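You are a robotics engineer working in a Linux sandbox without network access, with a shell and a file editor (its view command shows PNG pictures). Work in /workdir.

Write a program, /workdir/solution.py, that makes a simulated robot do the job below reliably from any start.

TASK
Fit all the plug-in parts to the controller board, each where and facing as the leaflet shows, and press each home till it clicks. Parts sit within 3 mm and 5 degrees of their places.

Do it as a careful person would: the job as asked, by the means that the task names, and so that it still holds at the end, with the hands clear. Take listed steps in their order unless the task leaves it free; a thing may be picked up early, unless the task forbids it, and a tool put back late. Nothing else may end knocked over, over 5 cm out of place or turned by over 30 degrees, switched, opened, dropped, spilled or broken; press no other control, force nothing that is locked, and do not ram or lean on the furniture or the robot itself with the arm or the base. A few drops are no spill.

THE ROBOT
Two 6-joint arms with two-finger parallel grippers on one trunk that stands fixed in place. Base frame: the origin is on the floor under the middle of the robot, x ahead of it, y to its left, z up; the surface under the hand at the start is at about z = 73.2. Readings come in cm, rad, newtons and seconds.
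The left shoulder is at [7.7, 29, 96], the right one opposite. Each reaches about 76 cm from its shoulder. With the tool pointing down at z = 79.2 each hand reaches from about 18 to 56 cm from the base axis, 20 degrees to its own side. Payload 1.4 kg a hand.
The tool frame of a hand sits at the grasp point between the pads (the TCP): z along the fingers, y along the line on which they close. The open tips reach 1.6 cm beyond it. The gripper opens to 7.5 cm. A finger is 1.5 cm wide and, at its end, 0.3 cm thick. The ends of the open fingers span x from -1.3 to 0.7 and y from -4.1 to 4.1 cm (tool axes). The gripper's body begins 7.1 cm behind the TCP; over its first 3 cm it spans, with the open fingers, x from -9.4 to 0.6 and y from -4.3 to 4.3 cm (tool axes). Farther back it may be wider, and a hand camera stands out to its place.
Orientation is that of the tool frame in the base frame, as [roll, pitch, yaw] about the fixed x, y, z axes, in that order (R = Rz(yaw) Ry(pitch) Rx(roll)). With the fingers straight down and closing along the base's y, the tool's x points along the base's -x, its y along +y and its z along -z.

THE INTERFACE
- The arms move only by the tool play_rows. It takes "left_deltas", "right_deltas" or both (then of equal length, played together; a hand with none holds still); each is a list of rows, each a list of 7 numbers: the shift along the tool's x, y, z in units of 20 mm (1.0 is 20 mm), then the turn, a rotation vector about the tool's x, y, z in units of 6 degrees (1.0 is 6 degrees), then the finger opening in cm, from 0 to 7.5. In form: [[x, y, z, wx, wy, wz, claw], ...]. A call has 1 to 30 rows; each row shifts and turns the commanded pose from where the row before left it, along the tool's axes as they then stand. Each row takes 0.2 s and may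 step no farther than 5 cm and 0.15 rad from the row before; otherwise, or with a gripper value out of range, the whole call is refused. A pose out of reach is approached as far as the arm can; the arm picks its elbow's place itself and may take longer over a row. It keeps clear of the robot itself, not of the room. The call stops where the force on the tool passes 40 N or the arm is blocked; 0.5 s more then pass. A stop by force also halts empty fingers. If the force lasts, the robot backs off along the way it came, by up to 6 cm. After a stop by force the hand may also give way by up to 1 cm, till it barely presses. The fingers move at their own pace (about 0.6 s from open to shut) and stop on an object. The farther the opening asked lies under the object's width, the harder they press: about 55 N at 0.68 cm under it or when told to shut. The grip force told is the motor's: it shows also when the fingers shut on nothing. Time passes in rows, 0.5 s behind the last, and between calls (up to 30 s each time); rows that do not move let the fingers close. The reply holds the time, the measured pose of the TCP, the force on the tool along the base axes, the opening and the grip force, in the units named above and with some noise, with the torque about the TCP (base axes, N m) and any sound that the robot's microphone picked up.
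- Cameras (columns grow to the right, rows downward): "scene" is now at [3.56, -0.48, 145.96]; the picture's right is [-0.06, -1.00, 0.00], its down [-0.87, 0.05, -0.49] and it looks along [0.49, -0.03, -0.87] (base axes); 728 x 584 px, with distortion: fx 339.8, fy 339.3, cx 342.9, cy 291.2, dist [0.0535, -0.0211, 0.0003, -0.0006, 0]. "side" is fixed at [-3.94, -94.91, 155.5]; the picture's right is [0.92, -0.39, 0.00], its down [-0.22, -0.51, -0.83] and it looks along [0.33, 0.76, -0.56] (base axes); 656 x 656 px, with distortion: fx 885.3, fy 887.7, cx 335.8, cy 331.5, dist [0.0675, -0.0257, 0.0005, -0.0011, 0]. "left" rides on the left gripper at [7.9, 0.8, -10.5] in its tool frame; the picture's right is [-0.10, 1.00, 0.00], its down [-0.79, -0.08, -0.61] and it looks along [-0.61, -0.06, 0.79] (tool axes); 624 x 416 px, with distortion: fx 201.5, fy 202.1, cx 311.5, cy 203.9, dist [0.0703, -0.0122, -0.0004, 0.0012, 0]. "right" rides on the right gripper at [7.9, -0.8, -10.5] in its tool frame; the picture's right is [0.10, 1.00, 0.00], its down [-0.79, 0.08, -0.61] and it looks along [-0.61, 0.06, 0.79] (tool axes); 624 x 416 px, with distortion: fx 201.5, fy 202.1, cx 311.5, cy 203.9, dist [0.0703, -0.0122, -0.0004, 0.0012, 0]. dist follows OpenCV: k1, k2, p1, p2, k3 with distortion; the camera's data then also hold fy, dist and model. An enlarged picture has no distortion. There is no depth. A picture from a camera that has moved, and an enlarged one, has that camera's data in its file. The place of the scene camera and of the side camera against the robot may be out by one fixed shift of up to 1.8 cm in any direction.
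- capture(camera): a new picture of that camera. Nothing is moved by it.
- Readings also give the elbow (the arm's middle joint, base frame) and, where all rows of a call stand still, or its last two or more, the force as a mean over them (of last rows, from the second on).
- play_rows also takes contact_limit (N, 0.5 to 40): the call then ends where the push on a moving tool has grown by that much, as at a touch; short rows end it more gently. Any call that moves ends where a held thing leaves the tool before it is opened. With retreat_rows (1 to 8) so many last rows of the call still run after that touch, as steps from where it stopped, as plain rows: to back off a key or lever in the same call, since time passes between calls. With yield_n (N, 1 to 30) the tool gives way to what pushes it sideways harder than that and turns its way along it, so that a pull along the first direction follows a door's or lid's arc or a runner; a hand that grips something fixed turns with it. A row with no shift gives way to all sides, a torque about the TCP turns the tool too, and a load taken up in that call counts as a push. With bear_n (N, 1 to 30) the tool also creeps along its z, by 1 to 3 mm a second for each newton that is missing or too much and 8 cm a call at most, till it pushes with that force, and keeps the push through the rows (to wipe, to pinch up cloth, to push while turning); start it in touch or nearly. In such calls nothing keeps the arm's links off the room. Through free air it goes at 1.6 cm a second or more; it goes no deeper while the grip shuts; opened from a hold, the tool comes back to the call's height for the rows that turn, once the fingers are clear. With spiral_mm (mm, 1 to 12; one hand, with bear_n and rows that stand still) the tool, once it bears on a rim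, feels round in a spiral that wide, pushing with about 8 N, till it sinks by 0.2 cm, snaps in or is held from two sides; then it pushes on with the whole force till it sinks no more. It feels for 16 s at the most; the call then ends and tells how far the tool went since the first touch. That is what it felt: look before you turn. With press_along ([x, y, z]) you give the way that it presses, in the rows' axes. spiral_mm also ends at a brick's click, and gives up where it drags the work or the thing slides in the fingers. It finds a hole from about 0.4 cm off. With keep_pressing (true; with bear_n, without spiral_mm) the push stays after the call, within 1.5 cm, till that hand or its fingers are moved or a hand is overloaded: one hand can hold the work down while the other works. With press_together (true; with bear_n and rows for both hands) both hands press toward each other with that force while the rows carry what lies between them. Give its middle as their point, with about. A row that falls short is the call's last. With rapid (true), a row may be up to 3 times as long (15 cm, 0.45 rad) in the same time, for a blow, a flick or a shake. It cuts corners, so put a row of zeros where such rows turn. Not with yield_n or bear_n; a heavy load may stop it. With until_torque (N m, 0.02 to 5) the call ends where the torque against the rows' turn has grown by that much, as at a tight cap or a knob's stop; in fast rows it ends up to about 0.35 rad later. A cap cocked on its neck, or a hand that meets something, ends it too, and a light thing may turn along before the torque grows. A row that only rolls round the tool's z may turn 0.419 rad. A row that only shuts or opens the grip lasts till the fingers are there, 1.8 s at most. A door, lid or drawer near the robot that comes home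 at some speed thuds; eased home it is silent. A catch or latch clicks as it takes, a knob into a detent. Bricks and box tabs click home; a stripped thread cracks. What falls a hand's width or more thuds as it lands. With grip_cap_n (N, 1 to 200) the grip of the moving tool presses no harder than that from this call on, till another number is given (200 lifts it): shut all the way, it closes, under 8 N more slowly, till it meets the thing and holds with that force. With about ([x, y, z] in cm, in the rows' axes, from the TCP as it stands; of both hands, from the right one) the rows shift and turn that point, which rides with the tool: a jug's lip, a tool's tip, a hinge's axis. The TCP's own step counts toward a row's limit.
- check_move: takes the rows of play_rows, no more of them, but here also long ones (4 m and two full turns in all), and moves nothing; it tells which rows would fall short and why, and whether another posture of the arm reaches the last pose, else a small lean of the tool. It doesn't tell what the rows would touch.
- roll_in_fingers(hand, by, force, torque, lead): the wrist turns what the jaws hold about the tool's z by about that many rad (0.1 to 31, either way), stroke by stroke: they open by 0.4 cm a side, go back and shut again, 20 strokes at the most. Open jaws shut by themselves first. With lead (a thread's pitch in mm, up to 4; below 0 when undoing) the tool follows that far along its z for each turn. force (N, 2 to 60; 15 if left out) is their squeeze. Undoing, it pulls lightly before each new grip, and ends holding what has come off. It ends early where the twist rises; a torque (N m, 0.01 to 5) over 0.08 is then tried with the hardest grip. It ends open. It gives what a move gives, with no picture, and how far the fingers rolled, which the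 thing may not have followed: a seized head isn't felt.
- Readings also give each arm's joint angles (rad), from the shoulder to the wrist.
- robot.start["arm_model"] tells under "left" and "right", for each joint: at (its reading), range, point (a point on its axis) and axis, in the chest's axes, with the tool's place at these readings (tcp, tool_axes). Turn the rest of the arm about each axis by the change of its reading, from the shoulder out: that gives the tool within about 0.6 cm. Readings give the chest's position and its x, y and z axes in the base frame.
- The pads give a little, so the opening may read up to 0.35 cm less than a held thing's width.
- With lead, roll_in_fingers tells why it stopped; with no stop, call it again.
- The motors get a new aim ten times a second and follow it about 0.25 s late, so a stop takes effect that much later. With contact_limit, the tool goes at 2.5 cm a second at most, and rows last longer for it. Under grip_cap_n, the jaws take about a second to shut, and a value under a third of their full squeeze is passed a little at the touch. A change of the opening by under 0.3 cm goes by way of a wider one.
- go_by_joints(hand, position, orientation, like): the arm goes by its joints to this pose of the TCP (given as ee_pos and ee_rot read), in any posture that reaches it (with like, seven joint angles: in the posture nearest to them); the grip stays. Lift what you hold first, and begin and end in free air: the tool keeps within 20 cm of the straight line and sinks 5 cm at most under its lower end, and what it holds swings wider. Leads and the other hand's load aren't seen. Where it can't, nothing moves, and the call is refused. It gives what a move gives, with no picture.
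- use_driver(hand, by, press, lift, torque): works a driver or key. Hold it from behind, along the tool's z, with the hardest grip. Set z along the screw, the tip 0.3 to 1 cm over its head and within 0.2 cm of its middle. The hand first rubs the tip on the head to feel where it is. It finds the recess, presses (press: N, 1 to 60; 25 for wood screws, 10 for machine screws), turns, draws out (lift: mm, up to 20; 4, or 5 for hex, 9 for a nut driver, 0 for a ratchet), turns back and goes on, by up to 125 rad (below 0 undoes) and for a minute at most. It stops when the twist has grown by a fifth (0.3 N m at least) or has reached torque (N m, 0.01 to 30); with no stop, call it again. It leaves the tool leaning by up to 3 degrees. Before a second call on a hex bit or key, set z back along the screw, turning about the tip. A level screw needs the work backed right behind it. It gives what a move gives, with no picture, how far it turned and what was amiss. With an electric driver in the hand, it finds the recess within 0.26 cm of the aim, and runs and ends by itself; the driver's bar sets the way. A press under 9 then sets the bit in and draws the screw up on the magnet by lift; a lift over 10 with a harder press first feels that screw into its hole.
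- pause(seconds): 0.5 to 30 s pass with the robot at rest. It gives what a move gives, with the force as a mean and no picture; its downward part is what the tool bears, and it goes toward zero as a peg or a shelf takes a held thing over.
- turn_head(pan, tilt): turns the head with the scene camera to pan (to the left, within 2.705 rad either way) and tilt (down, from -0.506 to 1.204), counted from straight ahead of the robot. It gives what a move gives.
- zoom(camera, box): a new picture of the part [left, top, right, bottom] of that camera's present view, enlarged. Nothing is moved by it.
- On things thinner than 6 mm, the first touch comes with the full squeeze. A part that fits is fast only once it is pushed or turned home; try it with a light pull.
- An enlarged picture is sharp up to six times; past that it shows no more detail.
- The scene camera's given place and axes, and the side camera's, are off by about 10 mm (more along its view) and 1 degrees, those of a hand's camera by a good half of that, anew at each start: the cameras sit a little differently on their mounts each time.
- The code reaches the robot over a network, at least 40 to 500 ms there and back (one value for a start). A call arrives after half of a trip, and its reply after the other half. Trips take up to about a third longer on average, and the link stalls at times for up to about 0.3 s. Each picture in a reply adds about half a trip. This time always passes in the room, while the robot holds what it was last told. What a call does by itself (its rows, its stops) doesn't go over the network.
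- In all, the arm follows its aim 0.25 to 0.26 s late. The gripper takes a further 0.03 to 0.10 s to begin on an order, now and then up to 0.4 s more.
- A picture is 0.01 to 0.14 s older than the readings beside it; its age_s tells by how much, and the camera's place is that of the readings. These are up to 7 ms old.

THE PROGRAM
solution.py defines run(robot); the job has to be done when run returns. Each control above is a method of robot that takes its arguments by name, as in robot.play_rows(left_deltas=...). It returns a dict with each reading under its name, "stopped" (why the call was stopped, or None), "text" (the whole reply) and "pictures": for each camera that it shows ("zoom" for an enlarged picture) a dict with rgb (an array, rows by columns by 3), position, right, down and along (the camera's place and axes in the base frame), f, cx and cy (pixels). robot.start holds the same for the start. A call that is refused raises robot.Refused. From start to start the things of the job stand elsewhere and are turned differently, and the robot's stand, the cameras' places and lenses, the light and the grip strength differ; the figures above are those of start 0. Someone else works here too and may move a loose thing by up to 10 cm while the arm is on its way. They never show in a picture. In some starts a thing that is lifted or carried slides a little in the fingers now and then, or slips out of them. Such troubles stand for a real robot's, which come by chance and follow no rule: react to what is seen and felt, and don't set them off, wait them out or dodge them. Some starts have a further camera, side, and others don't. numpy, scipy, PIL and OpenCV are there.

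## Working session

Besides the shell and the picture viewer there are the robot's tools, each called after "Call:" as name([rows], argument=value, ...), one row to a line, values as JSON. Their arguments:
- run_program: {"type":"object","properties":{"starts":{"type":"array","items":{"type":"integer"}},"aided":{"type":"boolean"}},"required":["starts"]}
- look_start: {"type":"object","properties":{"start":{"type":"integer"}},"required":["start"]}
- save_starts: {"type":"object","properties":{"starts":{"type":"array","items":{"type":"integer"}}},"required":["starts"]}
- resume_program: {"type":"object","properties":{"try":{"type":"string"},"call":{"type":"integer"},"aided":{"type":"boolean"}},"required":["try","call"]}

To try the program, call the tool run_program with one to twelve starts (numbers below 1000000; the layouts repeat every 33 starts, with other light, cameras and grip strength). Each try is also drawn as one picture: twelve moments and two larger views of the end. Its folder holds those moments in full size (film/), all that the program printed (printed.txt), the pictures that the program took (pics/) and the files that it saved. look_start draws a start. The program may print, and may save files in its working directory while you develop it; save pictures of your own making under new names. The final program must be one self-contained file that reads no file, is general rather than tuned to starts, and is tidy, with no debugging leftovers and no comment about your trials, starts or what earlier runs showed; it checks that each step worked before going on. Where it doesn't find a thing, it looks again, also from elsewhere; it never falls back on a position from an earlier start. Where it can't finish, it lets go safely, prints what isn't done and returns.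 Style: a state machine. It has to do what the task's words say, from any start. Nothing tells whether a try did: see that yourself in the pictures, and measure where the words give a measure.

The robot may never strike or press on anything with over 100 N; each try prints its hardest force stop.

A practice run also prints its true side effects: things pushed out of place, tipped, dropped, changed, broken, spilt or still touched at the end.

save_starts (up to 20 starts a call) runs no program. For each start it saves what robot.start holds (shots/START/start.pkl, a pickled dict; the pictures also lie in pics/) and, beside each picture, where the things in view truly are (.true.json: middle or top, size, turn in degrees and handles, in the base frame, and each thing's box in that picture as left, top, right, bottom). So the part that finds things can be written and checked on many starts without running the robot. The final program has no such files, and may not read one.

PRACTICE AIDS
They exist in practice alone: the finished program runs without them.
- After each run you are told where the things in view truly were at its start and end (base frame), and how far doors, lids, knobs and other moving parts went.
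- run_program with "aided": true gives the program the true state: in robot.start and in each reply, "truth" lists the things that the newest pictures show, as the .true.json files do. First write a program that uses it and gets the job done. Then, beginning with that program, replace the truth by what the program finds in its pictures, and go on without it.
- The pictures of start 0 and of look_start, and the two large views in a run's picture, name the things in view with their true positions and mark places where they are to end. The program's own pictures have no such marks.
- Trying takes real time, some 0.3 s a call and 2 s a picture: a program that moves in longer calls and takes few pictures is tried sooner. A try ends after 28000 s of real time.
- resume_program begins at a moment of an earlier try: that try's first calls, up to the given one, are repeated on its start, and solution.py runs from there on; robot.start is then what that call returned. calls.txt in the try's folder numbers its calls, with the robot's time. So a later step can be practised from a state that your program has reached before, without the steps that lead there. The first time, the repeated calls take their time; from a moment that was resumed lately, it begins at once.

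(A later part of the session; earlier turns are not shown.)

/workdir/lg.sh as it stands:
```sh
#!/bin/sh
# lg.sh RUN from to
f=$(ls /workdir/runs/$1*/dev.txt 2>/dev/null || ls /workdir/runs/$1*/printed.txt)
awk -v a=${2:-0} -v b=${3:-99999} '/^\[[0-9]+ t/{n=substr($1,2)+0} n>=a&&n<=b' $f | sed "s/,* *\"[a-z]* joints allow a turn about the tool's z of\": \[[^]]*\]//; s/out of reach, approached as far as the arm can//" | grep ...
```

```bash
cd /workdir; sed -n 280,332p src/job.py; cat src/finder.py
```

```text
        part, arm, grasp = self.part, self.plan.arm, self.plan.grasp
        tool, way = self.seen @ grasp.G[0], (self.plan.T - part.T)[:3, 3]
        point = apply(inv(grasp.G[0]), grasp.contact[0])
        self.come_down(shifted(tool, 0.8 * UP), 0.15, grasp.width[0])
        land(arm, pose(None, point), tool @ pose(None, point), 1.0)
        start = apply(arm.tool, point)
        arm.slide(way + 0.5 * unit(way), point, 2 * unit(way) - 5 * UP)
        part.T = shifted(part.T, unit(way) * max((apply(arm.tool, point) - start) @ unit(way) - 0.5, 0))
        arm.push(arm.joints, apply(arm.tool, point), 0 * UP, 1)
        arm.reach(shifted(arm.tool, 3 * UP - unit(way)), pace=0.6, rest=0)
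        self.tries[self.step] += 1
        return self.choose

    def straddle(self):
        """Bring the open fingers round the part."""
        arm, grasp, relief = self.plan.arm, self.plan.grasp, self.planner.relief
        planned, tool = self.part.T @ grasp.G[0], self.seen @ grasp.G[0]
        if len(self.part.failed_grasps) < 4 and not arm.allows([arm.solve(back(tool, 2)), arm.solve(shifted(tool, -0.3 * UP))]):
            raise Trouble("the %s is out of reach this way" % self.part.kind.name)
        claw = opening_for(relief, self.part.model, self.part.T, grasp.G[0], grasp.width[0])
        depth = TIP - apply(inv(grasp.G[0]), grasp.contact[0])[2]
        shallow = clearance(relief, planned[None], claw, TIP_POINTS, 0.0)[0] < 0.16 and depth < 0.3
        if shallow:
            claw = min(claw, grasp.width[0] + 1.3)
        self.come_down(back(tool, 2 * depth + 0.6), 0.12 if claw < grasp.width[0] + 1.1 else 0.25, claw)
        if shallow:
            return self.nestle
        arm.reach(tool, 0.15, pace=0.5)
        if (inv(arm.tool) @ tool)[2, 3] > depth + 0.25:
            raise Trouble("the fingers don't get round the " + self.part.kind.name)
        return self.grasp

    def come_down(self, tool, within, claw):
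        """Reach a pose beside the part; from straight above where the fingers could land on something close by."""
        on_map = self.part.T @ inv(self.seen) @ tool
        rise = 0.4 - clearance(self.planner.relief, on_map[None], claw, TIP_POINTS, 1.3)[0]
        if rise > 0.5:
            self.plan.arm.reach(shifted(tool, min(rise, 2.5) * UP), 0.12, claw=claw)
        self.plan.arm.reach(tool, within, claw=claw, pace=0.6 if rise > 0.5 else 1.0)

    def nestle(self):
        """Set the fingertips down beside a thin part, and shift them till the picture shows them at the right place."""
        def lowest(tool):
            return placed_points(tool[None], arm.claw, TIP_POINTS)[2].min()

        part, arm, grasp, tips = self.part, self.plan.arm, self.plan.grasp, pose(None, (0, 0, TIP))
        centre, planned = part.model.centre, part.T @ grasp.G[0]
        floor = max(lowest(planned) - max(clearance(self.planner.relief, planned[None], arm.claw, TIP_POINTS, 0.0)[0], 0), self.bench.table)
        for attempt, tolerance in enumerate((0.3, 0.3, 0.4) if self.plan.action in ("put", "drop") else (0.14, 0.14, 0.2, 0.3, 0.4)):
            if attempt:
                self.come_down(shifted(self.seen @ grasp.G[0], 0.6 * UP), 0.3, arm.claw)
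            land(arm, tips, self.seen @ grasp.G[0] @ tips, 1.0)
            drift = (apply(self.seen, centre) - part.middle) * (1, 1, 0)
from scene import *

# ---------------------------------------------------------------- finding a part in a picture

ANY_SHADE, UPPER_SHADE, SIDE_SHADE, BOARD_SHADE = np.array([(0.3, 1.2), (1.9, 1.0), (0.7, 0.55), (0.3, 1.1)], np.float32)
SUNK = 1.1
BLACK, WHITE, PCB = (MATERIAL_INDEX[name] for name in ("black", "white", "pcb"))


def likeness(misfit):
    return 1 / (1 + (misfit / 1.1) ** 3)


def render(model, T, C, rays):
    """The depth along each ray and the look of what it meets: twice the material, plus one on an upper face."""
    depth, hit, face = model.cast(C, rays)
    upper = T[2, face // 2] * (2 * (face % 2) - 1) > 0.6
    return depth, np.where(hit >= 0, 2 * model.material[hit] + upper, -1)


class Evidence:
    """For a grid over part of a picture: how much better each material explains it than what is known to be there."""

    def __init__(self, picture, camera, low, high, step, known, distance):
        self.picture, self.camera, self.step = picture, camera, step
        self.uv = grid(low, high, step)
        self.rays = picture.rays(self.uv)
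        self.rgb = sum(picture.sample(self.uv + 0.25 * step * np.array(d)) for d in ((1, 1), (1, -1), (-1, 1), (-1, -1))) / 4
        self.depth, look = np.full(self.uv.shape[:2], np.inf), np.full(self.uv.shape[:2], -1)
        self.blind = ~picture.inside(self.uv) | (self.rgb.max(2) < 1)
        for thing in known:
            C = inv(camera) @ thing.T
            near = within(picture, thing.model, C, self.uv)
            if near.any():
                depth, looks = render(thing.model, thing.T, C, self.rays[near])
                look[near] = np.where(depth < self.depth[near], looks, look[near])
                self.depth[near] = np.minimum(depth, self.depth[near])
                self.blind[near] |= np.isfinite(depth) & thing.rough
        for blocker, C in picture.blockers:
            self.blind |= np.isfinite(blocker.depths(C, self.rays.reshape(-1, 3))).reshape(self.blind.shape)
        around = self.surroundings(picture.f / distance)
        self.bounce = 0.65 + 0.35 * around[0] / (around[0] @ GREY + 1)[..., None]
        self.usual = np.max([likeness(1.7 * tint_misfit(self.rgb, colour, ANY_SHADE, 0.2)) for colour in around], axis=0)
        self.usual = np.maximum(self.usual, self.stripes(distance))
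        self.usual[cv2.erode((look >= 0).astype(np.uint8), np.ones((3, 3))) > 0] = 0
        for k in np.unique(look[look >= 0]):
            near = cv2.dilate((look == k).astype(np.uint8), np.ones((3, 3))) > 0
            colour, shade = COLOURS[k // 2], SHADES[k // 2] * (1 if k % 2 else SIDE_SHADE)
            if k == 2 * PCB + 1:
                colour, shade = self.board_colour(look == k, picture.f / distance / step)[near], BOARD_SHADE
            misfit = tint_misfit(self.rgb[near], colour, shade, 0.25)
            self.usual[near] = np.maximum(self.usual[near], likeness(misfit * (1.5 if k % 2 else 0.9)))
        self.foam, self.gains = look == 2 * MATERIAL_INDEX["pink"] + 1, {}

    def surroundings(self, pixels_per_cm):
        """The prevailing colours at three places around each point."""
        picture = self.picture
        if picture.backdrop is None:
            shrink = int(pixels_per_cm / 3) + 1
            small = np.minimum(picture.image[shrink // 2::shrink, shrink // 2::shrink], 255).astype(np.uint8)
            padded = cv2.copyMakeBorder(small, *[20] * 4, cv2.BORDER_REFLECT)
            picture.backdrop = cv2.medianBlur(padded, 27)[20:-20, 20:-20].astype(np.float32), shrink
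        small, shrink = picture.backdrop
        return [cv2.remap(small, (self.uv / shrink + side).astype(np.float32), None, cv2.INTER_LINEAR,
                          borderMode=cv2.BORDER_REPLICATE) for side in ((0, 3), (6, -4), (-6, -4))]

    def board_colour(self, bare, cells_per_cm):
        """The colour of the bare board near each point, as the lamps' sheen changes it."""
        weight = (bare * likeness(1.5 * tint_misfit(self.rgb, COLOURS[PCB], np.array((0.6, 2.0)), 0.65)) + 1e-4)[..., None]
        sums = np.concatenate([self.rgb * weight, weight], 2).astype(np.float32)
        for _ in range(2):
            sums = cv2.blur(sums, (2 * int(2 * cells_per_cm) + 1,) * 2)
        return sums[..., :3] / sums[..., 3:]

    def stripes(self, distance):
        """How well each point is explained as part of a long seam or edge of the table."""
        V = inv(self.camera)
        P = self.rays * np.minimum((TABLE_GUESS - self.camera[2, 3]) / np.minimum(self.rays @ self.camera[2, :3], -1e-3),
                                   3 * distance)[..., None]
        best = 0
        for axis in V[:3, :2].T:
            ends = [self.picture.sample(self.picture.project(P + d * axis)) for d in (-9.0, 9.0)]
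            best = np.maximum(best, np.minimum(*(likeness(1.7 * tint_misfit(self.rgb, c, ANY_SHADE, 0.2)) for c in ends)))
        return best

    def gain(self, material, upper):
        if (material, upper) not in self.gains:
            colour = COLOURS[material] if upper else COLOURS[material] * self.bounce
            like = likeness(tint_misfit(self.rgb, colour, SHADES[material] * (UPPER_SHADE if upper else SIDE_SHADE)))
            if upper and GLOSSY[material]:
                like = np.maximum(like, (1 - self.usual) * likeness(colour_misfit(self.rgb, material)))
            self.gains[material, upper] = np.where(self.blind, 0, like - np.maximum(self.usual, 0.3)).astype(np.float32)
        return self.gains[material, upper]

    def surplus(self, material):
        return np.maximum(np.maximum(self.gain(material, 0), self.gain(material, 1)), 0)


def spots(evidence, kind, shares, distance, allowed, count):
    """The pixels around which patches of a part's size and of these colours are left unexplained."""
    sigma = 0.4 * kind.model.radius * evidence.picture.f / distance / evidence.step
    amount = 1.0
    for material, share in shares.items():
        surplus = evidence.surplus(material) * allowed
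        patches = cv2.GaussianBlur(surplus, (0, 0), sigma) - cv2.GaussianBlur(surplus, (0, 0), 2.5 * sigma)
        amount = amount * (np.maximum(patches, 0) + 0.005) ** (share ** 0.5 / sum(s ** 0.5 for s in shares.values()))
    found, least = [], max(0.1 * amount.max(), 0.012)
    while len(found) < count and amount.max() > least:
        v, u = np.unravel_index(amount.argmax(), amount.shape)
        found.append(evidence.uv[v, u])
        cv2.circle(amount, (int(u), int(v)), int(2.4 * sigma), 0, -1)
    return found


class Sighting:
    """A part's pose in the base frame, with how well its areas and its edges agree with the picture."""

    def __init__(self, T, areas, edges):
        self.T, self.edges, self.score = T, edges, areas + edges


class Search:
    """The search for one kind of part around a pixel, in every way that it can lie."""

    def __init__(self, kind, picture, camera, pixel, bench, known):
        self.kind, self.model, self.picture, self.camera, self.known = kind, kind.model, picture, camera, known
        self.ray = camera[:3, :3] @ picture.rays(pixel)
        distance = (bench.table + 1.5 - camera[2, 3]) / self.ray[2]
        self.cell = self.model.radius ** 0.7 / 17
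        self.play = int(0.45 * self.model.radius / self.cell)
        step = self.cell * picture.f / distance
        half = (1.45 * self.model.radius / self.cell + self.play + 4) * step
        self.seen = Evidence(picture, camera, pixel - half, pixel + half, step, known, distance)
        self.gains = np.zeros((2 * len(MATERIALS) + 1,) + self.seen.depth.shape, np.float32)
        for m in np.unique(self.model.material):
            self.gains[2 * m:2 * m + 2] = self.seen.gain(m, 0), self.seen.gain(m, 1)
        self.gains[-1] = -0.5 * self.seen.surplus(kind.colour)
        if kind.colour == BLACK:
            level, visible = self.seen.rgb.mean(2), ~self.seen.blind
            for upper, dark in enumerate((45, 85)):
                light = np.clip(level / dark - 1, 0, 0.5) * visible
                self.gains[2 * BLACK + upper] = np.clip(self.gains[2 * BLACK + upper], -0.15, 0.15) - cv2.erode(light, np.ones((5, 5)))
                self.gains[2 * WHITE + upper] = np.maximum(self.gains[2 * WHITE + upper], 1.5 * light - 0.5 * visible)
            self.gains[-1] = -0.25 * self.seen.surplus(BLACK) - 0.5 * self.seen.surplus(WHITE)
        a, b, c = self.model.high - self.model.low
        self.area = (a * b + b * c + a * c) / 3
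        self.floors, self.relief = self.find_floors(bench), bench.relief
        self.crowded = bench.relief.at(self.on_ray(bench.table + 1.5), 2.0) > bench.table + 0.5

    def on_ray(self, z, ray=None):
        ray = self.ray if ray is None else ray
        return self.camera[:3, 3] + ray * (z - self.camera[2, 3]) / ray[2]

    def find_floors(self, bench):
        """The heights of the surfaces that the part may lie on here."""
        around = grid((-0.8, -0.8), (0.9, 0.9), 0.2).reshape(-1, 2)
        floors = []
        for z in bench.table + np.array([0.0, 0.8, Bench.FOAM_HEIGHT, BOARD_HEIGHT, BOARD_HEIGHT + 0.9]):
            heights = np.concatenate([bench.relief.at(self.on_ray(z + h)[:2] + around) for h in (0.3, 1.2)])
            if np.mean(np.abs(heights - z) < 0.25) > 0.08:
                floors.append(z)
        return [(z, z > bench.table + 1.2) for z in floors or [bench.table]]

    def rate(self, T, play):
        """How well the areas agree at the best small shift of the pose T, and the pose so shifted."""
        seen, C = self.seen, inv(self.camera) @ T
        corners = (self.picture.project(apply(C, self.model.outline)) - seen.uv[0, 0]) / seen.step
        limits = np.array(seen.depth.shape[::-1]) - play
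        (u0, v0), (u1, v1) = (np.clip(c, play, limits).astype(int) for c in (corners.min(0) - 2, corners.max(0) + 4))
        if min(u1 - u0, v1 - v0) < 3:
            return -1.0, T
        depth, look = (a.reshape(v1 - v0, -1) for a in render(self.model, T, C, seen.rays[v0:v1, u0:u1].reshape(-1, 3)))
        v, u = np.nonzero(cv2.dilate((look >= 0).astype(np.uint8), np.ones((5, 5))))
        look, depth = look[v, u], np.where(look >= 0, depth, 0)[v, u]
        shifts = grid((-play, -play), (play + 1, play + 1), 2 if play > 3 else 1).reshape(-1, 2)
        v, u = v + v0 + shifts[:, 1:], u + u0 + shifts[:, :1]
        scores = (self.gains[look, v, u] * (depth < seen.depth[v, u] + 0.05)).sum(1) * self.cell ** 2 / self.area
        middle = apply(C, self.model.centre)
        ray = self.picture.rays(self.picture.project(middle) + seen.step * shifts[scores.argmax()])
        middle = apply(T, self.model.centre)
        return scores.max(), shifted(T, self.on_ray(middle[2], self.camera[:3, :3] @ ray) - middle)

    def lying(self, R, floor, ray=None):
        """The pose with the turn R, its middle on the ray and its lowest point on the floor."""
        z = floor - ((self.model.corners - self.model.centre) @ R[2]).min()
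        return pose(R, self.on_ray(z, ray) - R @ self.model.centre)

    def climb(self, score, T, floor):
        for step in (0.2, 0.2, 0.2, 0.1, 0.1):
            ray = apply(T, self.model.centre) - self.camera[:3, 3]
            tries = [self.rate(self.lying(rot(s * step * axis) @ T[:3, :3], floor, ray), 2) for axis in np.eye(3) for s in (-1, 1)]
            score, T = max(tries + [(score + 0.01, T)], key=lambda t: t[0])
        return T

    def polish(self, T, firm):
        """Fit the edges from the pose T on; firm keeps its tilt."""
        picture, V = self.picture, inv(self.camera)
        blockers, picture.blockers = picture.blockers, picture.blockers + [
            (thing.model, V @ thing.T) for thing in self.known
            if np.linalg.norm(thing.middle - T[:3, 3]) < thing.model.radius + self.model.radius + 2]
        tilt, first = 0.03 if firm else 0.2, max(2.5, 1.8 * self.seen.step)
        got = fit(self.model, [(picture, self.camera)], T, (first, 0.7 * first, 2.5, 2, 2),
                  (T, information((tilt, tilt, 0.5), (2, 2, 0.15 if firm else 0.4))), max(2.5, self.seen.step))
        picture.blockers = blockers
        return Sighting(got.T, self.rate(got.T, 0)[0], got.support * min(1.0, got.count / 40))

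    def likeliest(self, poses, keep):
        """Of some poses, each with its floor, the unlike ones whose areas agree best: score, pose and floor."""
        chosen = []
        for _, T, floor in sorted(((*self.rate(T, self.play), floor) for T, floor in poses), key=lambda t: -t[0]):
            if len(chosen) < keep and all(angle_between(T, c[1]) > 0.6 or abs(floor - c[2]) > 0.5 for c in chosen):
                chosen.append((*self.rate(T, 2), floor))
        return chosen

    def resting(self):
        for k, rest in enumerate(self.kind.rests):
            for floor in [z for z, _ in self.floors] + [z - SUNK for z, soft in self.floors if soft and k == 0]:
                for yaw in np.arange(0, math.pi * (1 if self.kind.reversible and abs(rest[2, 2]) > 0.9 else 2), math.pi / 9):
                    yield self.lying(rz(yaw) @ rest, floor), floor

    def tumbled(self):
        """Poses turned any way, each set down on what lies under it."""
        floor = self.floors[-1][0]
        for R in spread_turns(900):
            corners = apply(self.lying(R, floor), self.model.corners)
            lowest = floor - np.clip((corners[:, 2] - self.relief.at(corners)).min() + 0.15, -0.5, 1.5)
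            yield self.lying(R, lowest), lowest

    def best(self):
        """The best sighting. A part mostly lies on one of its sides; among other things it may lie any way."""
        def wanting(least):
            top = max(found, key=lambda s: s.score)
            return top.edges < least and top.score > 0.25

        def tilted(chosen):
            for sighting in (self.polish(self.climb(*c), False) for c in chosen):
                sighting.score -= 0.06
                yield sighting

        chosen, found = self.likeliest(self.resting(), 24), []
        for _, T, _ in chosen:
            if len(found) < 5 or wanting(0.8):
                found.append(self.polish(T, True))
        if wanting(0.7):
            found += tilted(chosen[:5])
        if wanting(0.6) and self.crowded:
            found += tilted(self.likeliest(self.tumbled(), 8))
        return max(found, key=lambda s: s.score)


class Sweep:
    """The search for several parts all over a picture."""

    SURE, DOUBTFUL = 1.08, 0.6

    def __init__(self, picture, camera, bench, known, distance):
        self.picture, self.camera, self.bench, self.distance = picture, camera, bench, distance
        self.known, self.tried = bench.things + known, []
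        step = max(2, round(0.15 * picture.f / distance))
        self.seen = Evidence(picture, camera, np.zeros(2), picture.size, step, self.known, distance)
        rays = self.seen.rays @ camera[:3, :3].T
        P = camera[:3, 3] + rays * (bench.table - camera[2, 3]) / np.minimum(rays[..., 2:], -1e-3)
        x, y, _ = np.moveaxis(apply(inv(bench.board.T), P), 2, 0)
        self.allowed = (np.abs(x) < 52) & (y > -23) & (P[..., 0] < 78)

    def claim(self, thing):
        self.known.append(thing)
        C = inv(self.camera) @ thing.T
        near = within(self.picture, thing.model, C, self.seen.uv)
        self.allowed[near] &= ~np.isfinite(thing.model.depths(C, self.seen.rays[near]))

    def confirm(self, part):
        """Whether a part is still seen in its pose."""
        V, distance = inv(self.camera), np.linalg.norm(part.middle - self.camera[:3, 3])
        search = Search(part.kind, self.picture, self.camera, self.picture.project(apply(V, part.middle)), self.bench, self.known)
        start = self.camera @ best_shift(part.model, self.picture, V @ part.T, 0.6 * self.picture.f / distance, 3.0)
        sighting = search.polish(start, True)
        if sighting.score < 0.95 or angle_between(sighting.T, part.T) > 0.2:
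            return False
        self.claim(part)
        return True

    def pixels(self, kind, thorough):
        """Where to search for a kind of part; for a drab one in the foams first."""
        plain = [{m: 1.0} for m in kind.shares if m != BLACK]
        tries = [(shares, self.allowed, 4) for shares in plain] if thorough else [(kind.shares, self.allowed, 3)]
        if kind.drab and not thorough:
            tries.insert(0, (plain[0], self.allowed & self.seen.foam, 1))
        for shares, allowed, count in tries:
            for pixel in spots(self.seen, kind, shares, self.distance, allowed, count):
                if not any(k is kind and np.linalg.norm(p - pixel) < 4 * self.seen.step for k, p in self.tried):
                    self.tried.append((kind, pixel))
                    yield pixel

    def sightings(self, part, thorough):
        for pixel in self.pixels(part.kind, thorough):
            sighting = Search(part.kind, self.picture, self.camera, pixel, self.bench, self.known).best()
            middle = apply(sighting.T, part.model.centre)
            if sighting.T[2, 2] > 0.95:
                sighting.score += 0.2 if self.bench.in_foam(middle) else 0.06
            if len(part.missed_from(middle)) < 2 + 2 * part.searches:
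                yield sighting

    def find(self, parts):
        """Set the poses of the parts that are seen; gives those that are not."""
        missing, doubtful = sorted(parts, key=lambda part: (part.kind.drab, -part.model.radius)), []
        for thorough in (False, True):
            for part in list(missing):
                for sighting in self.sightings(part, thorough):
                    if sighting.score > self.SURE + 0.2 * part.kind.drab:
                        part.T, part.score = sighting.T, sighting.score
                        self.claim(part)
                        missing.remove(part)
                        break
                    doubtful.append((sighting, part.kind))
        for sighting, kind in sorted(doubtful, key=lambda d: -d[0].score):
            part, middle = next((p for p in missing if p.kind is kind), None), apply(sighting.T, kind.model.centre)
            taken = any(np.linalg.norm(thing.middle - middle) < 1.5 for thing in self.known if isinstance(thing, Part))
            if part is not None and sighting.score > self.DOUBTFUL and not taken:
                part.T, part.score = sighting.T, sighting.score
                self.claim(part)
                missing.remove(part)
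        return missing
```

```bash
cd /workdir; ./lg.sh 046_start189 345 470 | grep -v extra | cut -c1-200 | head -120
```

```text
[345 t641 r735] straddle card
   #346 check every row is in reach
   reach 1 calls [0.17 0.07 0.08]
   reach 1 calls [-0.09  0.05  0.02]
[348 t645 r737] grasp card
   #349 shut 2.31 14.1
[349 t648 r738] lift card
[350 t650 r739] inspect card
   #351 hold 0.90 w2.31 [-0.3  0.7  0.5] [ 0.05 -0.    0.01]
[351 t650 r740] decide card
   next 2.3 l x+15- tip[0.0, 0.62, 2.01] fit
[351 t650 r740] align card
   #356 DROPPED card [-4.81 -1.62  6.33]
   #357 hold 0.23 w0.00 [ 2.6 -1.5  1.4] [-0.45 -0.37  0.1 ]
TROUBLE the card has slipped
[357 t662 r748] recover card
[360 t670 r751] look_around card
[369 t671 r762] find_parts card
[369 t671 r781] approach card
   plan 9.6 r y+90- tip[-0.15, 0.0, 1.01] put [28.  2. 74.]
   #371 locate 1.09 [53.8 20.2 99.2] [ 0.82 -0.71 -0.75]
   plan 20.6 l y+15+ tip[-0.18, 0.0, 2.34] pass > x-90- tip[0.0, -0.11, 1.23] gap 0.73 3.1 [31. -1. 85.]
   #374 locate 0.76 None
TROUBLE the card isn't where it was
[374 t717 r851] recover card
[377 t738 r858] look_around card
[386 t739 r868] find_parts card
[386 t739 r905] approach card
   plan 9.6 r y+90- tip[-0.15, 0.0, 1.49] put [28.  2. 74.]
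   #388 locate 1.00 [60.9 11.8 95. ] [ 0.32 -0.72  0.09]
   plan 21.4 l y+15- tip[-0.72, 0.0, 1.99] pass > x-90- tip[0.0, -0.11, 0.76] gap 0.71 3.1 [37. -1. 85.]
   #391 locate 1.16 [-62.8  70.6 -12.1] [-0.25  0.62 -0.81]
   plan 11.4 l y-75- tip[0.01, 0.0, 1.63] put [28.  2. 74.]
   #393 locate 1.15 [-101.2  -43.1   18.7] [-0.02  0.53 -0.1 ]
   plan 12.2 r y+135- tip[0.23, 0.0, 1.73] put [28.  2. 74.]
   #396 locate 1.01 [113.7 -14.5   7.9] [-0.2  -0.46 -1.09]
   plan 22.4 l y-15+ tip[-0.03, 0.0, 2.34] pass > x-90- tip[0.0, -0.11, 1.23] gap 0.70 3.1 [32. -1. 85.]
TROUBLE no steady view of the card
[396 t828 r1024] recover card
[399 t850 r1034] look_around card
[408 t851 r1046] find_parts card
[408 t851 r1057] approach card
   plan 11.4 r y+90- tip[-0.15, 0.0, 1.49] put [28.  2. 74.]
   #410 locate 1.09 [52.4  8.4 89.2] [ 0.73 -1.17  0.13]
   plan 24.2 r y-15+ tip[0.72, 0.0, 1.99] pass > x-90- tip[0.0, -0.11, 0.76] gap 0.71 3.1 [38.  1. 85.]
   #412 locate 0.46 None
TROUBLE the card isn't where it was
[412 t892 r1130] recover card
[415 t914 r1139] look_around card
[424 t915 r1150] find_parts card
[424 t915 r1169] approach card
   plan 11.4 r y+90- tip[-0.15, 0.0, 1.49] put [28.  2. 74.]
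   #426 locate 1.04 [52.   7.  87.2] [ 0.82 -1.31  0.24]
   plan 24.0 r y+45+ tip[-1.79, 0.0, 2.58] pass > x-90- tip[0.0, -0.11, 0.76] gap 0.83 2.7 [32.  1. 85.]
   #428 locate 1.13 [ 26.8  82.9 -97.1] [-0.9   0.94  0.72]
   plan 22.4 r y+0- tip[0.11, 0.0, 2.2] pass > x-90- tip[0.0, -0.11, 0.76] gap 0.82 3.2 [32.  1. 85.]
   #430 locate 0.67 None
TROUBLE the card isn't where it was
[430 t965 r1268] recover card
[433 t988 r1277] look_around card
[442 t990 r1291] find_parts card
[442 t990 r1338] approach card
   plan NONE
TROUBLE no way to pick up the card
[442 t990 r1368] recover card
[442 t990 r1368] look_around card
[451 t1021 r1392] find_parts card
[451 t1021 r1437] approach card
   plan NONE
TROUBLE no way to pick up the card
[451 t1021 r1453] recover card
[451 t1021 r1453] look_around card
[460 t1052 r1477] find_parts card
[460 t1052 r1512] search card
```

```bash
cd /workdir; cat view.py; cat pics.py; python view.py 046_start189 m.jpg 600 3 r371 r374 r388 r391 r393 r396; cat src/things.py
```

```text
"""view.py run out.jpg size cols n1 n2 ... : overlays of hand pictures (prefix r: raw, w: whole)"""
import sys;sys.path.insert(0,'/workdir/src')
from devlib import *
import job
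from job import *
run=glob.glob('/workdir/runs/%s*'%sys.argv[1])[0];size=int(sys.argv[3]);cols=int(sys.argv[4])
L=pickle.load(open(run+'/log.pkl','rb'));log={e['n']:e for e in L['log']}
def picture_of(run,n):
    F=sorted((f for f in glob.glob(run+'/pics/*.png') if not os.path.basename(f).startswith('000')),key=lambda f:int(os.path.basename(f).split('_')[0]))
    calls=[l.split()[:4] for l in open(run+'/calls.txt')]
    ns=[int(c[0].strip('.:')) for c in calls if len(c)>1 and any(w.startswith(('zoom','capture')) for w in c[1:])]
    return load(F[ns.index(n)])
if __name__=='__main__':
    ims=[]
    for a in sys.argv[5:]:
        n=int(a.lstrip('rw'));e=log[n];p=picture_of(run,n);items=[]
        if e['kind']:
            m=KINDS[e['kind']].model
            if 'C2' in e: items.append((m,e['C2']))
            elif e.get('found') is not None: items.append((m,inv(e['camera'])@e['found']))
            elif e.get('got') is not None: items.append((m,e['got']))
            elif e['T'] is not None: items.append((m,inv(e['camera'])@e['T']))
        if 'w' in a or not items: lo=np.zeros(2,int);hi=p.size
        else:
            uv=p.project(apply(items[0][1],m.outline));c=(uv.min(0)+uv.max(0))/2;h=np.ptp(uv,axis=0).max()*0.85
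            lo=np.clip(c-h,0,p.size-60).astype(int);hi=np.clip(c+h,lo+60,p.size).astype(int)
        if 'board' in e: items.append((board_with([STEPS[k] for k in e['fitted']]),e['board']))
        s=size/max(hi-lo)
        im=cv2.resize(p.rgb[lo[1]:hi[1],lo[0]:hi[0],::-1],None,fx=s,fy=s,interpolation=cv2.INTER_CUBIC)
        hulls=gripper_hulls(inv(e['mount']),e['width']);p.blockers=hulls[:1]+hulls[3:]
        if 'r' not in a:
            for k,(m,C) in enumerate(items):
                E=Edges(m,p,C,3);p.blockers.append((m,C))
                for q in (p.project(apply(C,E.P))-lo+.5)*s-.5: cv2.circle(im,(int(q[0]*16),int(q[1]*16)),12,[(0,255,255),(255,0,255)][k],-1,cv2.LINE_AA,4)
        ims.append(im)
    montage(ims,cols,'/workdir/tmp/'+sys.argv[2],sys.argv[5:])
"""pics.py run size cols n... : raw pictures of calls"""
import sys,glob,os,cv2,numpy as np
run=glob.glob('/workdir/runs/%s*'%sys.argv[1])[0];size=int(sys.argv[2]);cols=int(sys.argv[3])
F=sorted((f for f in glob.glob(run+'/pics/*.png') if not os.path.basename(f).startswith('000')),key=lambda f:int(os.path.basename(f).split('_')[0]))
calls=[l.split() for l in open(run+'/calls.txt')]
ns=[int(c[0]) for c in calls if len(c)>3 and c[3].startswith(('zoom','capture'))]
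ims=[]
for a in sys.argv[4:]:
    im=cv2.imread(F[ns.index(int(a))]);im=cv2.resize(im,(size,size*2//3),interpolation=cv2.INTER_AREA);cv2.putText(im,a,(5,20),0,.7,(0,255,255),2);ims.append(im)
while len(ims)%cols: ims.append(ims[0]*0)
cv2.imwrite('/workdir/tmp/m.jpg',np.vstack([np.hstack(ims[i:i+cols]) for i in range(0,len(ims),cols)]))
from vision import *

# ---------------------------------------------------------------- the board and its parts
# Axes of the board and of a fitted part: x to the right, y to the back, z up.
# The board's origin is the middle of its top; a part's is the middle of its pins' ends.

BOARD_HEIGHT = 2.06
DRIVER_PLACES = (-4.5, -1.5, 1.5, 4.5)
LIGHT_GRIP, FULL_GRIP = 15, 200


def box(x, y, width, depth, z0, z1, material, weight=1.0):
    return x - width / 2, x + width / 2, y - depth / 2, y + depth / 2, z0, z1, material, weight


def socket(x, y, width, depth, height, slot_width, slot_depth, material):
    wall_x, wall_y = (width - slot_width) / 2, (depth - slot_depth) / 2
    return ([box(x, y + s * (depth - wall_y) / 2, width, wall_y, 0, height, material) for s in (-1, 1)] +
            [box(x + s * (width - wall_x) / 2, y, wall_x, slot_depth, 0, height, material) for s in (-1, 1)])


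def board_model():
    boxes = [box(0, 0, 18.0, 12.28, -0.16, 0, "pcb"), box(0, -0.25, 20.9, 14.8, -BOARD_HEIGHT, -1.26, "steel", 0)]
    for s in (-1, 1):
        boxes += [box(11.6 * s, -0.25, 2.3, 2.4, -BOARD_HEIGHT, -1.7, "steel", 0),
                  box(11.75 * s, -0.25, 0.9, 0.9, -1.7, -1.35, "silver", 0), box(7.0 * s, 3.62, 1.41, 1.41, 0, 1.16, "white")]
        boxes += socket(-5.0, -0.374 + 0.888 * s, 5.07, 0.548, 0.79, 4.77, 0.17, "white")
    for x, colour in zip(DRIVER_PLACES, ("blue", "blue", "blue", "purple")):
        for s, material in ((-1, "red"), (1, colour)):
            boxes += socket(x + 0.638 * s, 3.62, 0.544, 2.256, 0.785, 0.19, 1.89, material)
    boxes.append(box(0.8, -0.27, 1.72, 2.3, 0, 1.06, "white"))
    boxes += socket(5.805, -0.366, 2.8, 0.64, 1.34, 2.53, 0.26, "white")
    for x, width, material in ((-6.6, 2.366, "green"), (-3.41, 1.859, "orange"), (-0.505, 1.343, "grey")):
        boxes += socket(x, -4.576, width, 1.027, 1.064, width - 0.342, 0.685, material)
    for x in (3.0, 6.407):
        boxes += socket(x, -4.566, 1.865, 0.526, 0.86, 1.55, 0.21, "white") + [box(x, -4.566, 0.3, 0.21, 0, 0.86, "white")]
    return Model(boxes)


def driver_model(colour):
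    boxes = [box(0, 0, 1.515, 2.03, 0.86, 1.015, colour), (-0.7575, -0.425, -1.015, 1.015, 1.015, 1.15, "red"),
             box(0.15, 0, 1.1, 1.38, 1.015, 1.34, colour)]
    boxes += [box(0.15 + 0.2465 * i, 0, 0.114, 1.38, 1.34, 2.32, colour) for i in range(-2, 3)]
    for s, material in ((-1, "red"), (1, "black")):
        boxes.append(box(0.635 * s, 0, 0.25, 2.03, 0.61, 0.86, material))
        boxes += [box(0.635 * s, 0.254 * (i - 3.5), 0.064, 0.064, 0, 0.61, "gold", 0.4) for i in range(8)]
    return Model(boxes)


def processor_model():
    boxes = [box(0, 0, 5.1, 2.11, 0.87, 1.03, "blue"), (-2.01, 0.78, -0.83, 0.83, 1.03, 1.79, "silver"),
             (1.12, 2.44, -0.8, 0.8, 1.03, 1.22, "white")]
    for s in (-1, 1):
        boxes.append(box(0, 0.889 * s, 4.85, 0.25, 0.62, 0.87, "black"))
        boxes += [box(0.254 * (i - 9), 0.889 * s, 0.064, 0.064, 0, 0.62, "gold", 0.3) for i in range(19)]
    return Model(boxes)


def relay_model():
    return Model([box(0, 0, 1.53, 2.25, 0.92, 3.4, "yellow"), box(0, 0.735, 1.35, 0.543, 3.3, 3.404, "black"),
                  box(0, -0.63, 0.5, 0.08, 0, 0.92, "gold", 0.5)] +
                 [box(0.407 * s, 0.59, 0.08, 0.467, 0, 0.92, "gold", 0.5) for s in (-1, 1)])


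def card_model():
    return Model([box(0, 0, 2.37, 0.204, 0, 3.16, "black"), (-1.03, 1.03, -0.106, 0, 1.33, 3.05, "white")])


def plug_model(poles, colour):
    boxes = [box(0, 0, 0.5 * poles + 0.09, 1.48, 0.79, 2.05, colour), box(0, 0.14, 0.5 * poles - 0.06, 0.61, 0, 0.79, colour)]
    for x in 0.5 * (np.arange(poles) - (poles - 1) / 2):
        boxes += [box(x, 0.332, 0.345, 0.52, 2.0, 2.054, "black"), box(x, -0.74, 0.3, 0.04, 1.43, 1.72, "silver", 0.1)]
    return Model(boxes)


def fuse_model(colour):
    return Model([box(0, 0, 1.84, 0.385, 0.67, 1.775, colour), box(0, 0, 1.87, 0.475, 1.775, 1.9, colour)] +
                 [box(0.473 * s, 0, 0.5, 0.065, 0, 0.67, "silver") for s in (-1, 1)])


def bridge_model():
    boxes = [box(0, 0, 15.4, 4.35, 2.77, 3.12, "orange")]
    for s in (-1, 1):
        boxes += [box(7.0 * s, 0, 1.3, 2.15, 0.92, 2.77, "orange"), box(7.0 * s, 0, 0.5, 0.5, 0, 0.92, "orange", 0.3),
                  box(2.61 * s, 0, 3.93, 3.93, 3.12, 4.08, "black")]
    return Model(boxes)


def resting_turns(model):
    """The turns that lay a model on each side on which it can lie."""
    volumes = (model.hi - model.lo).prod(1)
    middle = volumes @ (model.lo + model.hi) / 2 / volumes.sum()
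    planes = ConvexHull(model.corners).equations
    gaps = -(planes[:, :3] @ middle + planes[:, 3])
    downs = [np.array([0.0, 0.0, -1.0])]
    for k in np.argsort(gaps):
        down = planes[k, :3]
        if (gaps[k] * planes[:, :3] @ down - gaps).max() < 1e-6 and max(down @ d for d in downs) < 0.98:
            downs.append(down)
    return [tool_frame(-down, np.eye(3)[1 if abs(down[1]) < 0.7 else 2]).T for down in downs]


class Kind:
    """A kind of part: its shape, how deep it goes into its socket and where it may be gripped.

    A grip is a box (x0, x1, y0, y1, z0, z1) and the axes along which the fingers may close on it.
    give is about how far it sinks into its socket under a light push."""

    def __init__(self, name, model, depth, grips, reversible=False, give=0.07):
        self.name, self.model, self.depth, self.grips = name, model, depth, grips
        self.reversible, self.give = reversible, give
        areas = np.sort(model.hi - model.lo, axis=1)[:, 1:].prod(1)
        shares = np.bincount(model.material, areas) / areas.sum()
        self.colour = shares.argmax()
        self.shares = {m: share for m, share in enumerate(shares) if share > 0.07}
        self.drab = np.ptp(COLOURS[self.colour]) < 20
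        self.rests = resting_turns(model)
        self.feet = model.corners[model.corners[:, 2] < 0.01]
        self.stands = np.ptp(self.feet[:, 1]) > 0.55
        self.thin = (model.high - model.low).min() < 0.6

    def squeeze(self, width):
        """The force for a grip of this width: a thin part that is gripped by its edges jumps out of a hard one."""
        return LIGHT_GRIP if self.thin and width > 1 else FULL_GRIP


def driver_kind(colour):
    return Kind(colour + " driver", driver_model(colour), 0.61,
                [((-0.4, 0.7, -0.69, 0.69, 1.15, 2.32), (0, 1)), ((-0.7575, 0.7575, -1.015, 1.015, 0.55, 1.1), (0, 1))])


def plug_kind(poles, colour):
    half = 0.25 * poles + 0.045
    return Kind(colour + " plug", plug_model(poles, colour), 0.8, [((-half, half, -0.74, 0.74, 0.79, 2.05), (0, 1))])


def fuse_kind(colour):
    return Kind(colour + " fuse", fuse_model(colour), 0.68, [((-0.935, 0.935, -0.24, 0.24, 0.67, 1.9), (0, 1))], True)


BOARD = board_model()
STANDOFFS = np.array([(8.5 * s, 5.65 * t) for s in (-1, 1) for t in (-1, 1)])
KINDS = {kind.name: kind for kind in (
    driver_kind("blue"), driver_kind("purple"),
    Kind("processor", processor_model(), 0.62,
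         [((-2.01, 0.78, -0.83, 0.83, 1.03, 1.79), (1,)), ((-2.0, 2.0, -1.055, 1.055, 0.55, 1.03), (1,)),
          ((-2.55, 2.55, -1.055, 1.055, 0.85, 1.05), (0,))]),
    Kind("relay", relay_model(), 0.92, [((-0.765, 0.765, -1.125, 1.125, 0.92, 3.4), (0, 1))]),
    Kind("card", card_model(), 1.32, [((-1.2, 1.2, -0.107, 0.107, 0.0, 3.2), (0, 1))], give=0.35),
    plug_kind(4, "green"), plug_kind(3, "orange"), plug_kind(2, "grey"), fuse_kind("red"), fuse_kind("green"),
    Kind("bridge", bridge_model(), 0.92,
         [((-5.2, 5.2, -2.175, 2.175, 2.77, 3.12), (1,))] +
         [((x - 1.965, x + 1.965, -1.965, 1.965, low, 4.08), axes) for x in (-2.61, 2.61) for low, axes in ((3.12, (0, 1)), (2.77, (2,)))],
         True, give=0.18))}

# The leaflet's steps in their order: the place's name, the part, and where its origin ends on the board.
STEPS = (
    ("X", "blue driver", (-4.5, 3.62, 0.175)), ("Y", "blue driver", (-1.5, 3.62, 0.175)),
    ("Z", "blue driver", (1.5, 3.62, 0.175)), ("E", "purple driver", (4.5, 3.62, 0.175)),
    ("CPU", "processor", (-5.0, -0.374, 0.17)), ("HEAT", "relay", (0.8, -0.32, 0.14)),
    ("CARD", "card", (5.805, -0.366, 0.02)), ("POWER", "green plug", (-6.6, -4.716, 0.26)),
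    ("BED", "orange plug", (-3.41, -4.716, 0.26)), ("FAN", "grey plug", (-0.505, -4.716, 0.26)),
    ("10 A", "red fuse", (3.0, -4.566, 0.18)), ("30 A", "green fuse", (6.407, -4.566, 0.18)),
    ("posts", "bridge", (0.0, 3.62, 0.24)))


def board_with(steps):
    """The board's model with the parts of these steps in their places, less their pins."""
    boxes = list(BOARD.boxes)
    for _, name, place in steps:
        boxes += [(*(np.array(b[:6]) + np.repeat(place, 2)), *b[6:]) for b in KINDS[name].model.boxes if b[5] > KINDS[name].depth]
    return Model(boxes)


# ---------------------------------------------------------------- the gripper (tool axes)

TIP = 1.6
# Sections through a finger: z, the least and the greatest x, and its thickness behind the pad.
FINGER = ((1.6, -0.63, 0.45, 0.3), (0.0, -1.94, 0.5, 0.51), (-1.4, -3.2, 0.54, 0.74), (-3.5, -5.5, 0.6, 1.6),
          (-4.6, -9.4, 0.65, 2.4), (-5.7, -9.4, 0.7, 2.6))
# The outline of a finger as the hand's own camera sees it.
FINGER_OUTLINE = np.array([(-2.41, 0, -0.7), (-1.94, 0, 0), (-1.43, 0, 0.6), (-0.61, 0, 1.58), (0.32, 0, 1.6),
                           (0.4, 0.13, 1.6), (0.4, 0.24, 1.6), (0.45, 0.3, 1.39), (0.5, 0.51, 0),
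                           (0.54, 0.74, -1.38), (0.6, 1.59, -3.5)])


class Hull:
    """The convex hull of some points, grown by a margin."""

    def __init__(self, points, margin=0.0):
        planes = np.unique(ConvexHull(points).equations.round(4), axis=0)
        self.normals, self.levels = planes[:, :3], margin - planes[:, 3]

    def depths(self, C, rays):
        room = self.levels - self.normals @ inv(C)[:3, 3]
        rate = rays @ C[:3, :3] @ self.normals.T
        reach = room / np.where(np.abs(rate) < 1e-9, 1e-9, rate)
        near, far = np.where(rate < 0, reach, 0).max(1), np.where(rate >= 0, reach, np.inf).min(1)
        return np.where(near < far, near, np.inf)

    def gap(self, x, y, z):
        """About how far points lie outside."""
        gap = -np.inf
        for (a, b, c), level in zip(self.normals.tolist(), self.levels.tolist()):
            gap = np.maximum(gap, a * x + b * y + c * z - level)
        return gap


def finger_hulls(side):
    corners = [[(x, side * y, z) for x in (x0, x1) for y in (0, thick)] for z, x0, x1, thick in FINGER]
    return [Hull(sum(corners[:3], []), 0.04), Hull(sum(corners[2:4], []), 0.1), Hull(sum(corners[3:], []), 0.1)]


def finger_section(z):
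    """A finger's least and greatest x and its thickness at z."""
    table = np.array(FINGER)[::-1]
    return [np.interp(z, table[:, 0], table[:, k]) for k in (1, 2, 3)]


def finger_points(levels, spacing):
    """Points on both fingers, as x, y, z and the side (-1 or 1) to which they move with the opening."""
    points = []
    for z in levels:
        x0, x1, thick = finger_section(z)
        points += [(x, side * y, z, side) for x in np.linspace(x0, x1, int((x1 - x0) / spacing) + 2)
                   for y in (0, thick) for side in (-1, 1)]
    return np.array(points, np.float32)


def ring(x, z, radius):
    return np.array([(x + radius * math.cos(a), radius * math.sin(a), z) for a in np.arange(8) * math.pi / 4])


FINGER_HULLS = {side: finger_hulls(side) for side in (-1, 1)}
PALM = np.array([(x, y, z) for x in np.linspace(-9.4, 0.7, 7) for y in np.linspace(-4.5, 4.5, 6) for z in (-5.7, -8.5)])
WRIST = np.vstack([ring(-4.4, -12, 2.9), ring(-4.4, -16.5, 4.5), ring(-4.4, -21, 4.5)])
CAMERA_BLOCK = np.vstack([(6.7, -2.2, -13.2) + CORNERS * (3.0, 4.4, 3.2), [(3.5, -1.5, -9.5), (3.5, 1.5, -9.5)]])
BODY_HULLS = [Hull(points, 0.1) for points in (PALM, WRIST, CAMERA_BLOCK)]
TIP_POINTS = finger_points((1.6, 1.25, 0.8, 0.3, -0.4, -1.4), 0.42)
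BODY_POINTS = np.vstack([finger_points((-2.4, -3.5, -4.6), 1.6),
                         np.pad(np.vstack([PALM, WRIST, CAMERA_BLOCK]), ((0, 0), (0, 1)))]).astype(np.float32)
CAMERA_PLACE = np.array([7.9, 0.0, -10.5])


def gripper_hulls(T, width):
    """The hulls of a gripper at a pose, each with its own pose."""
    return [(hull, T) for hull in BODY_HULLS] + [(hull, T @ pose(None, (0, side * width / 2, 0)))
                                                 for side in (-1, 1) for hull in FINGER_HULLS[side]]
```

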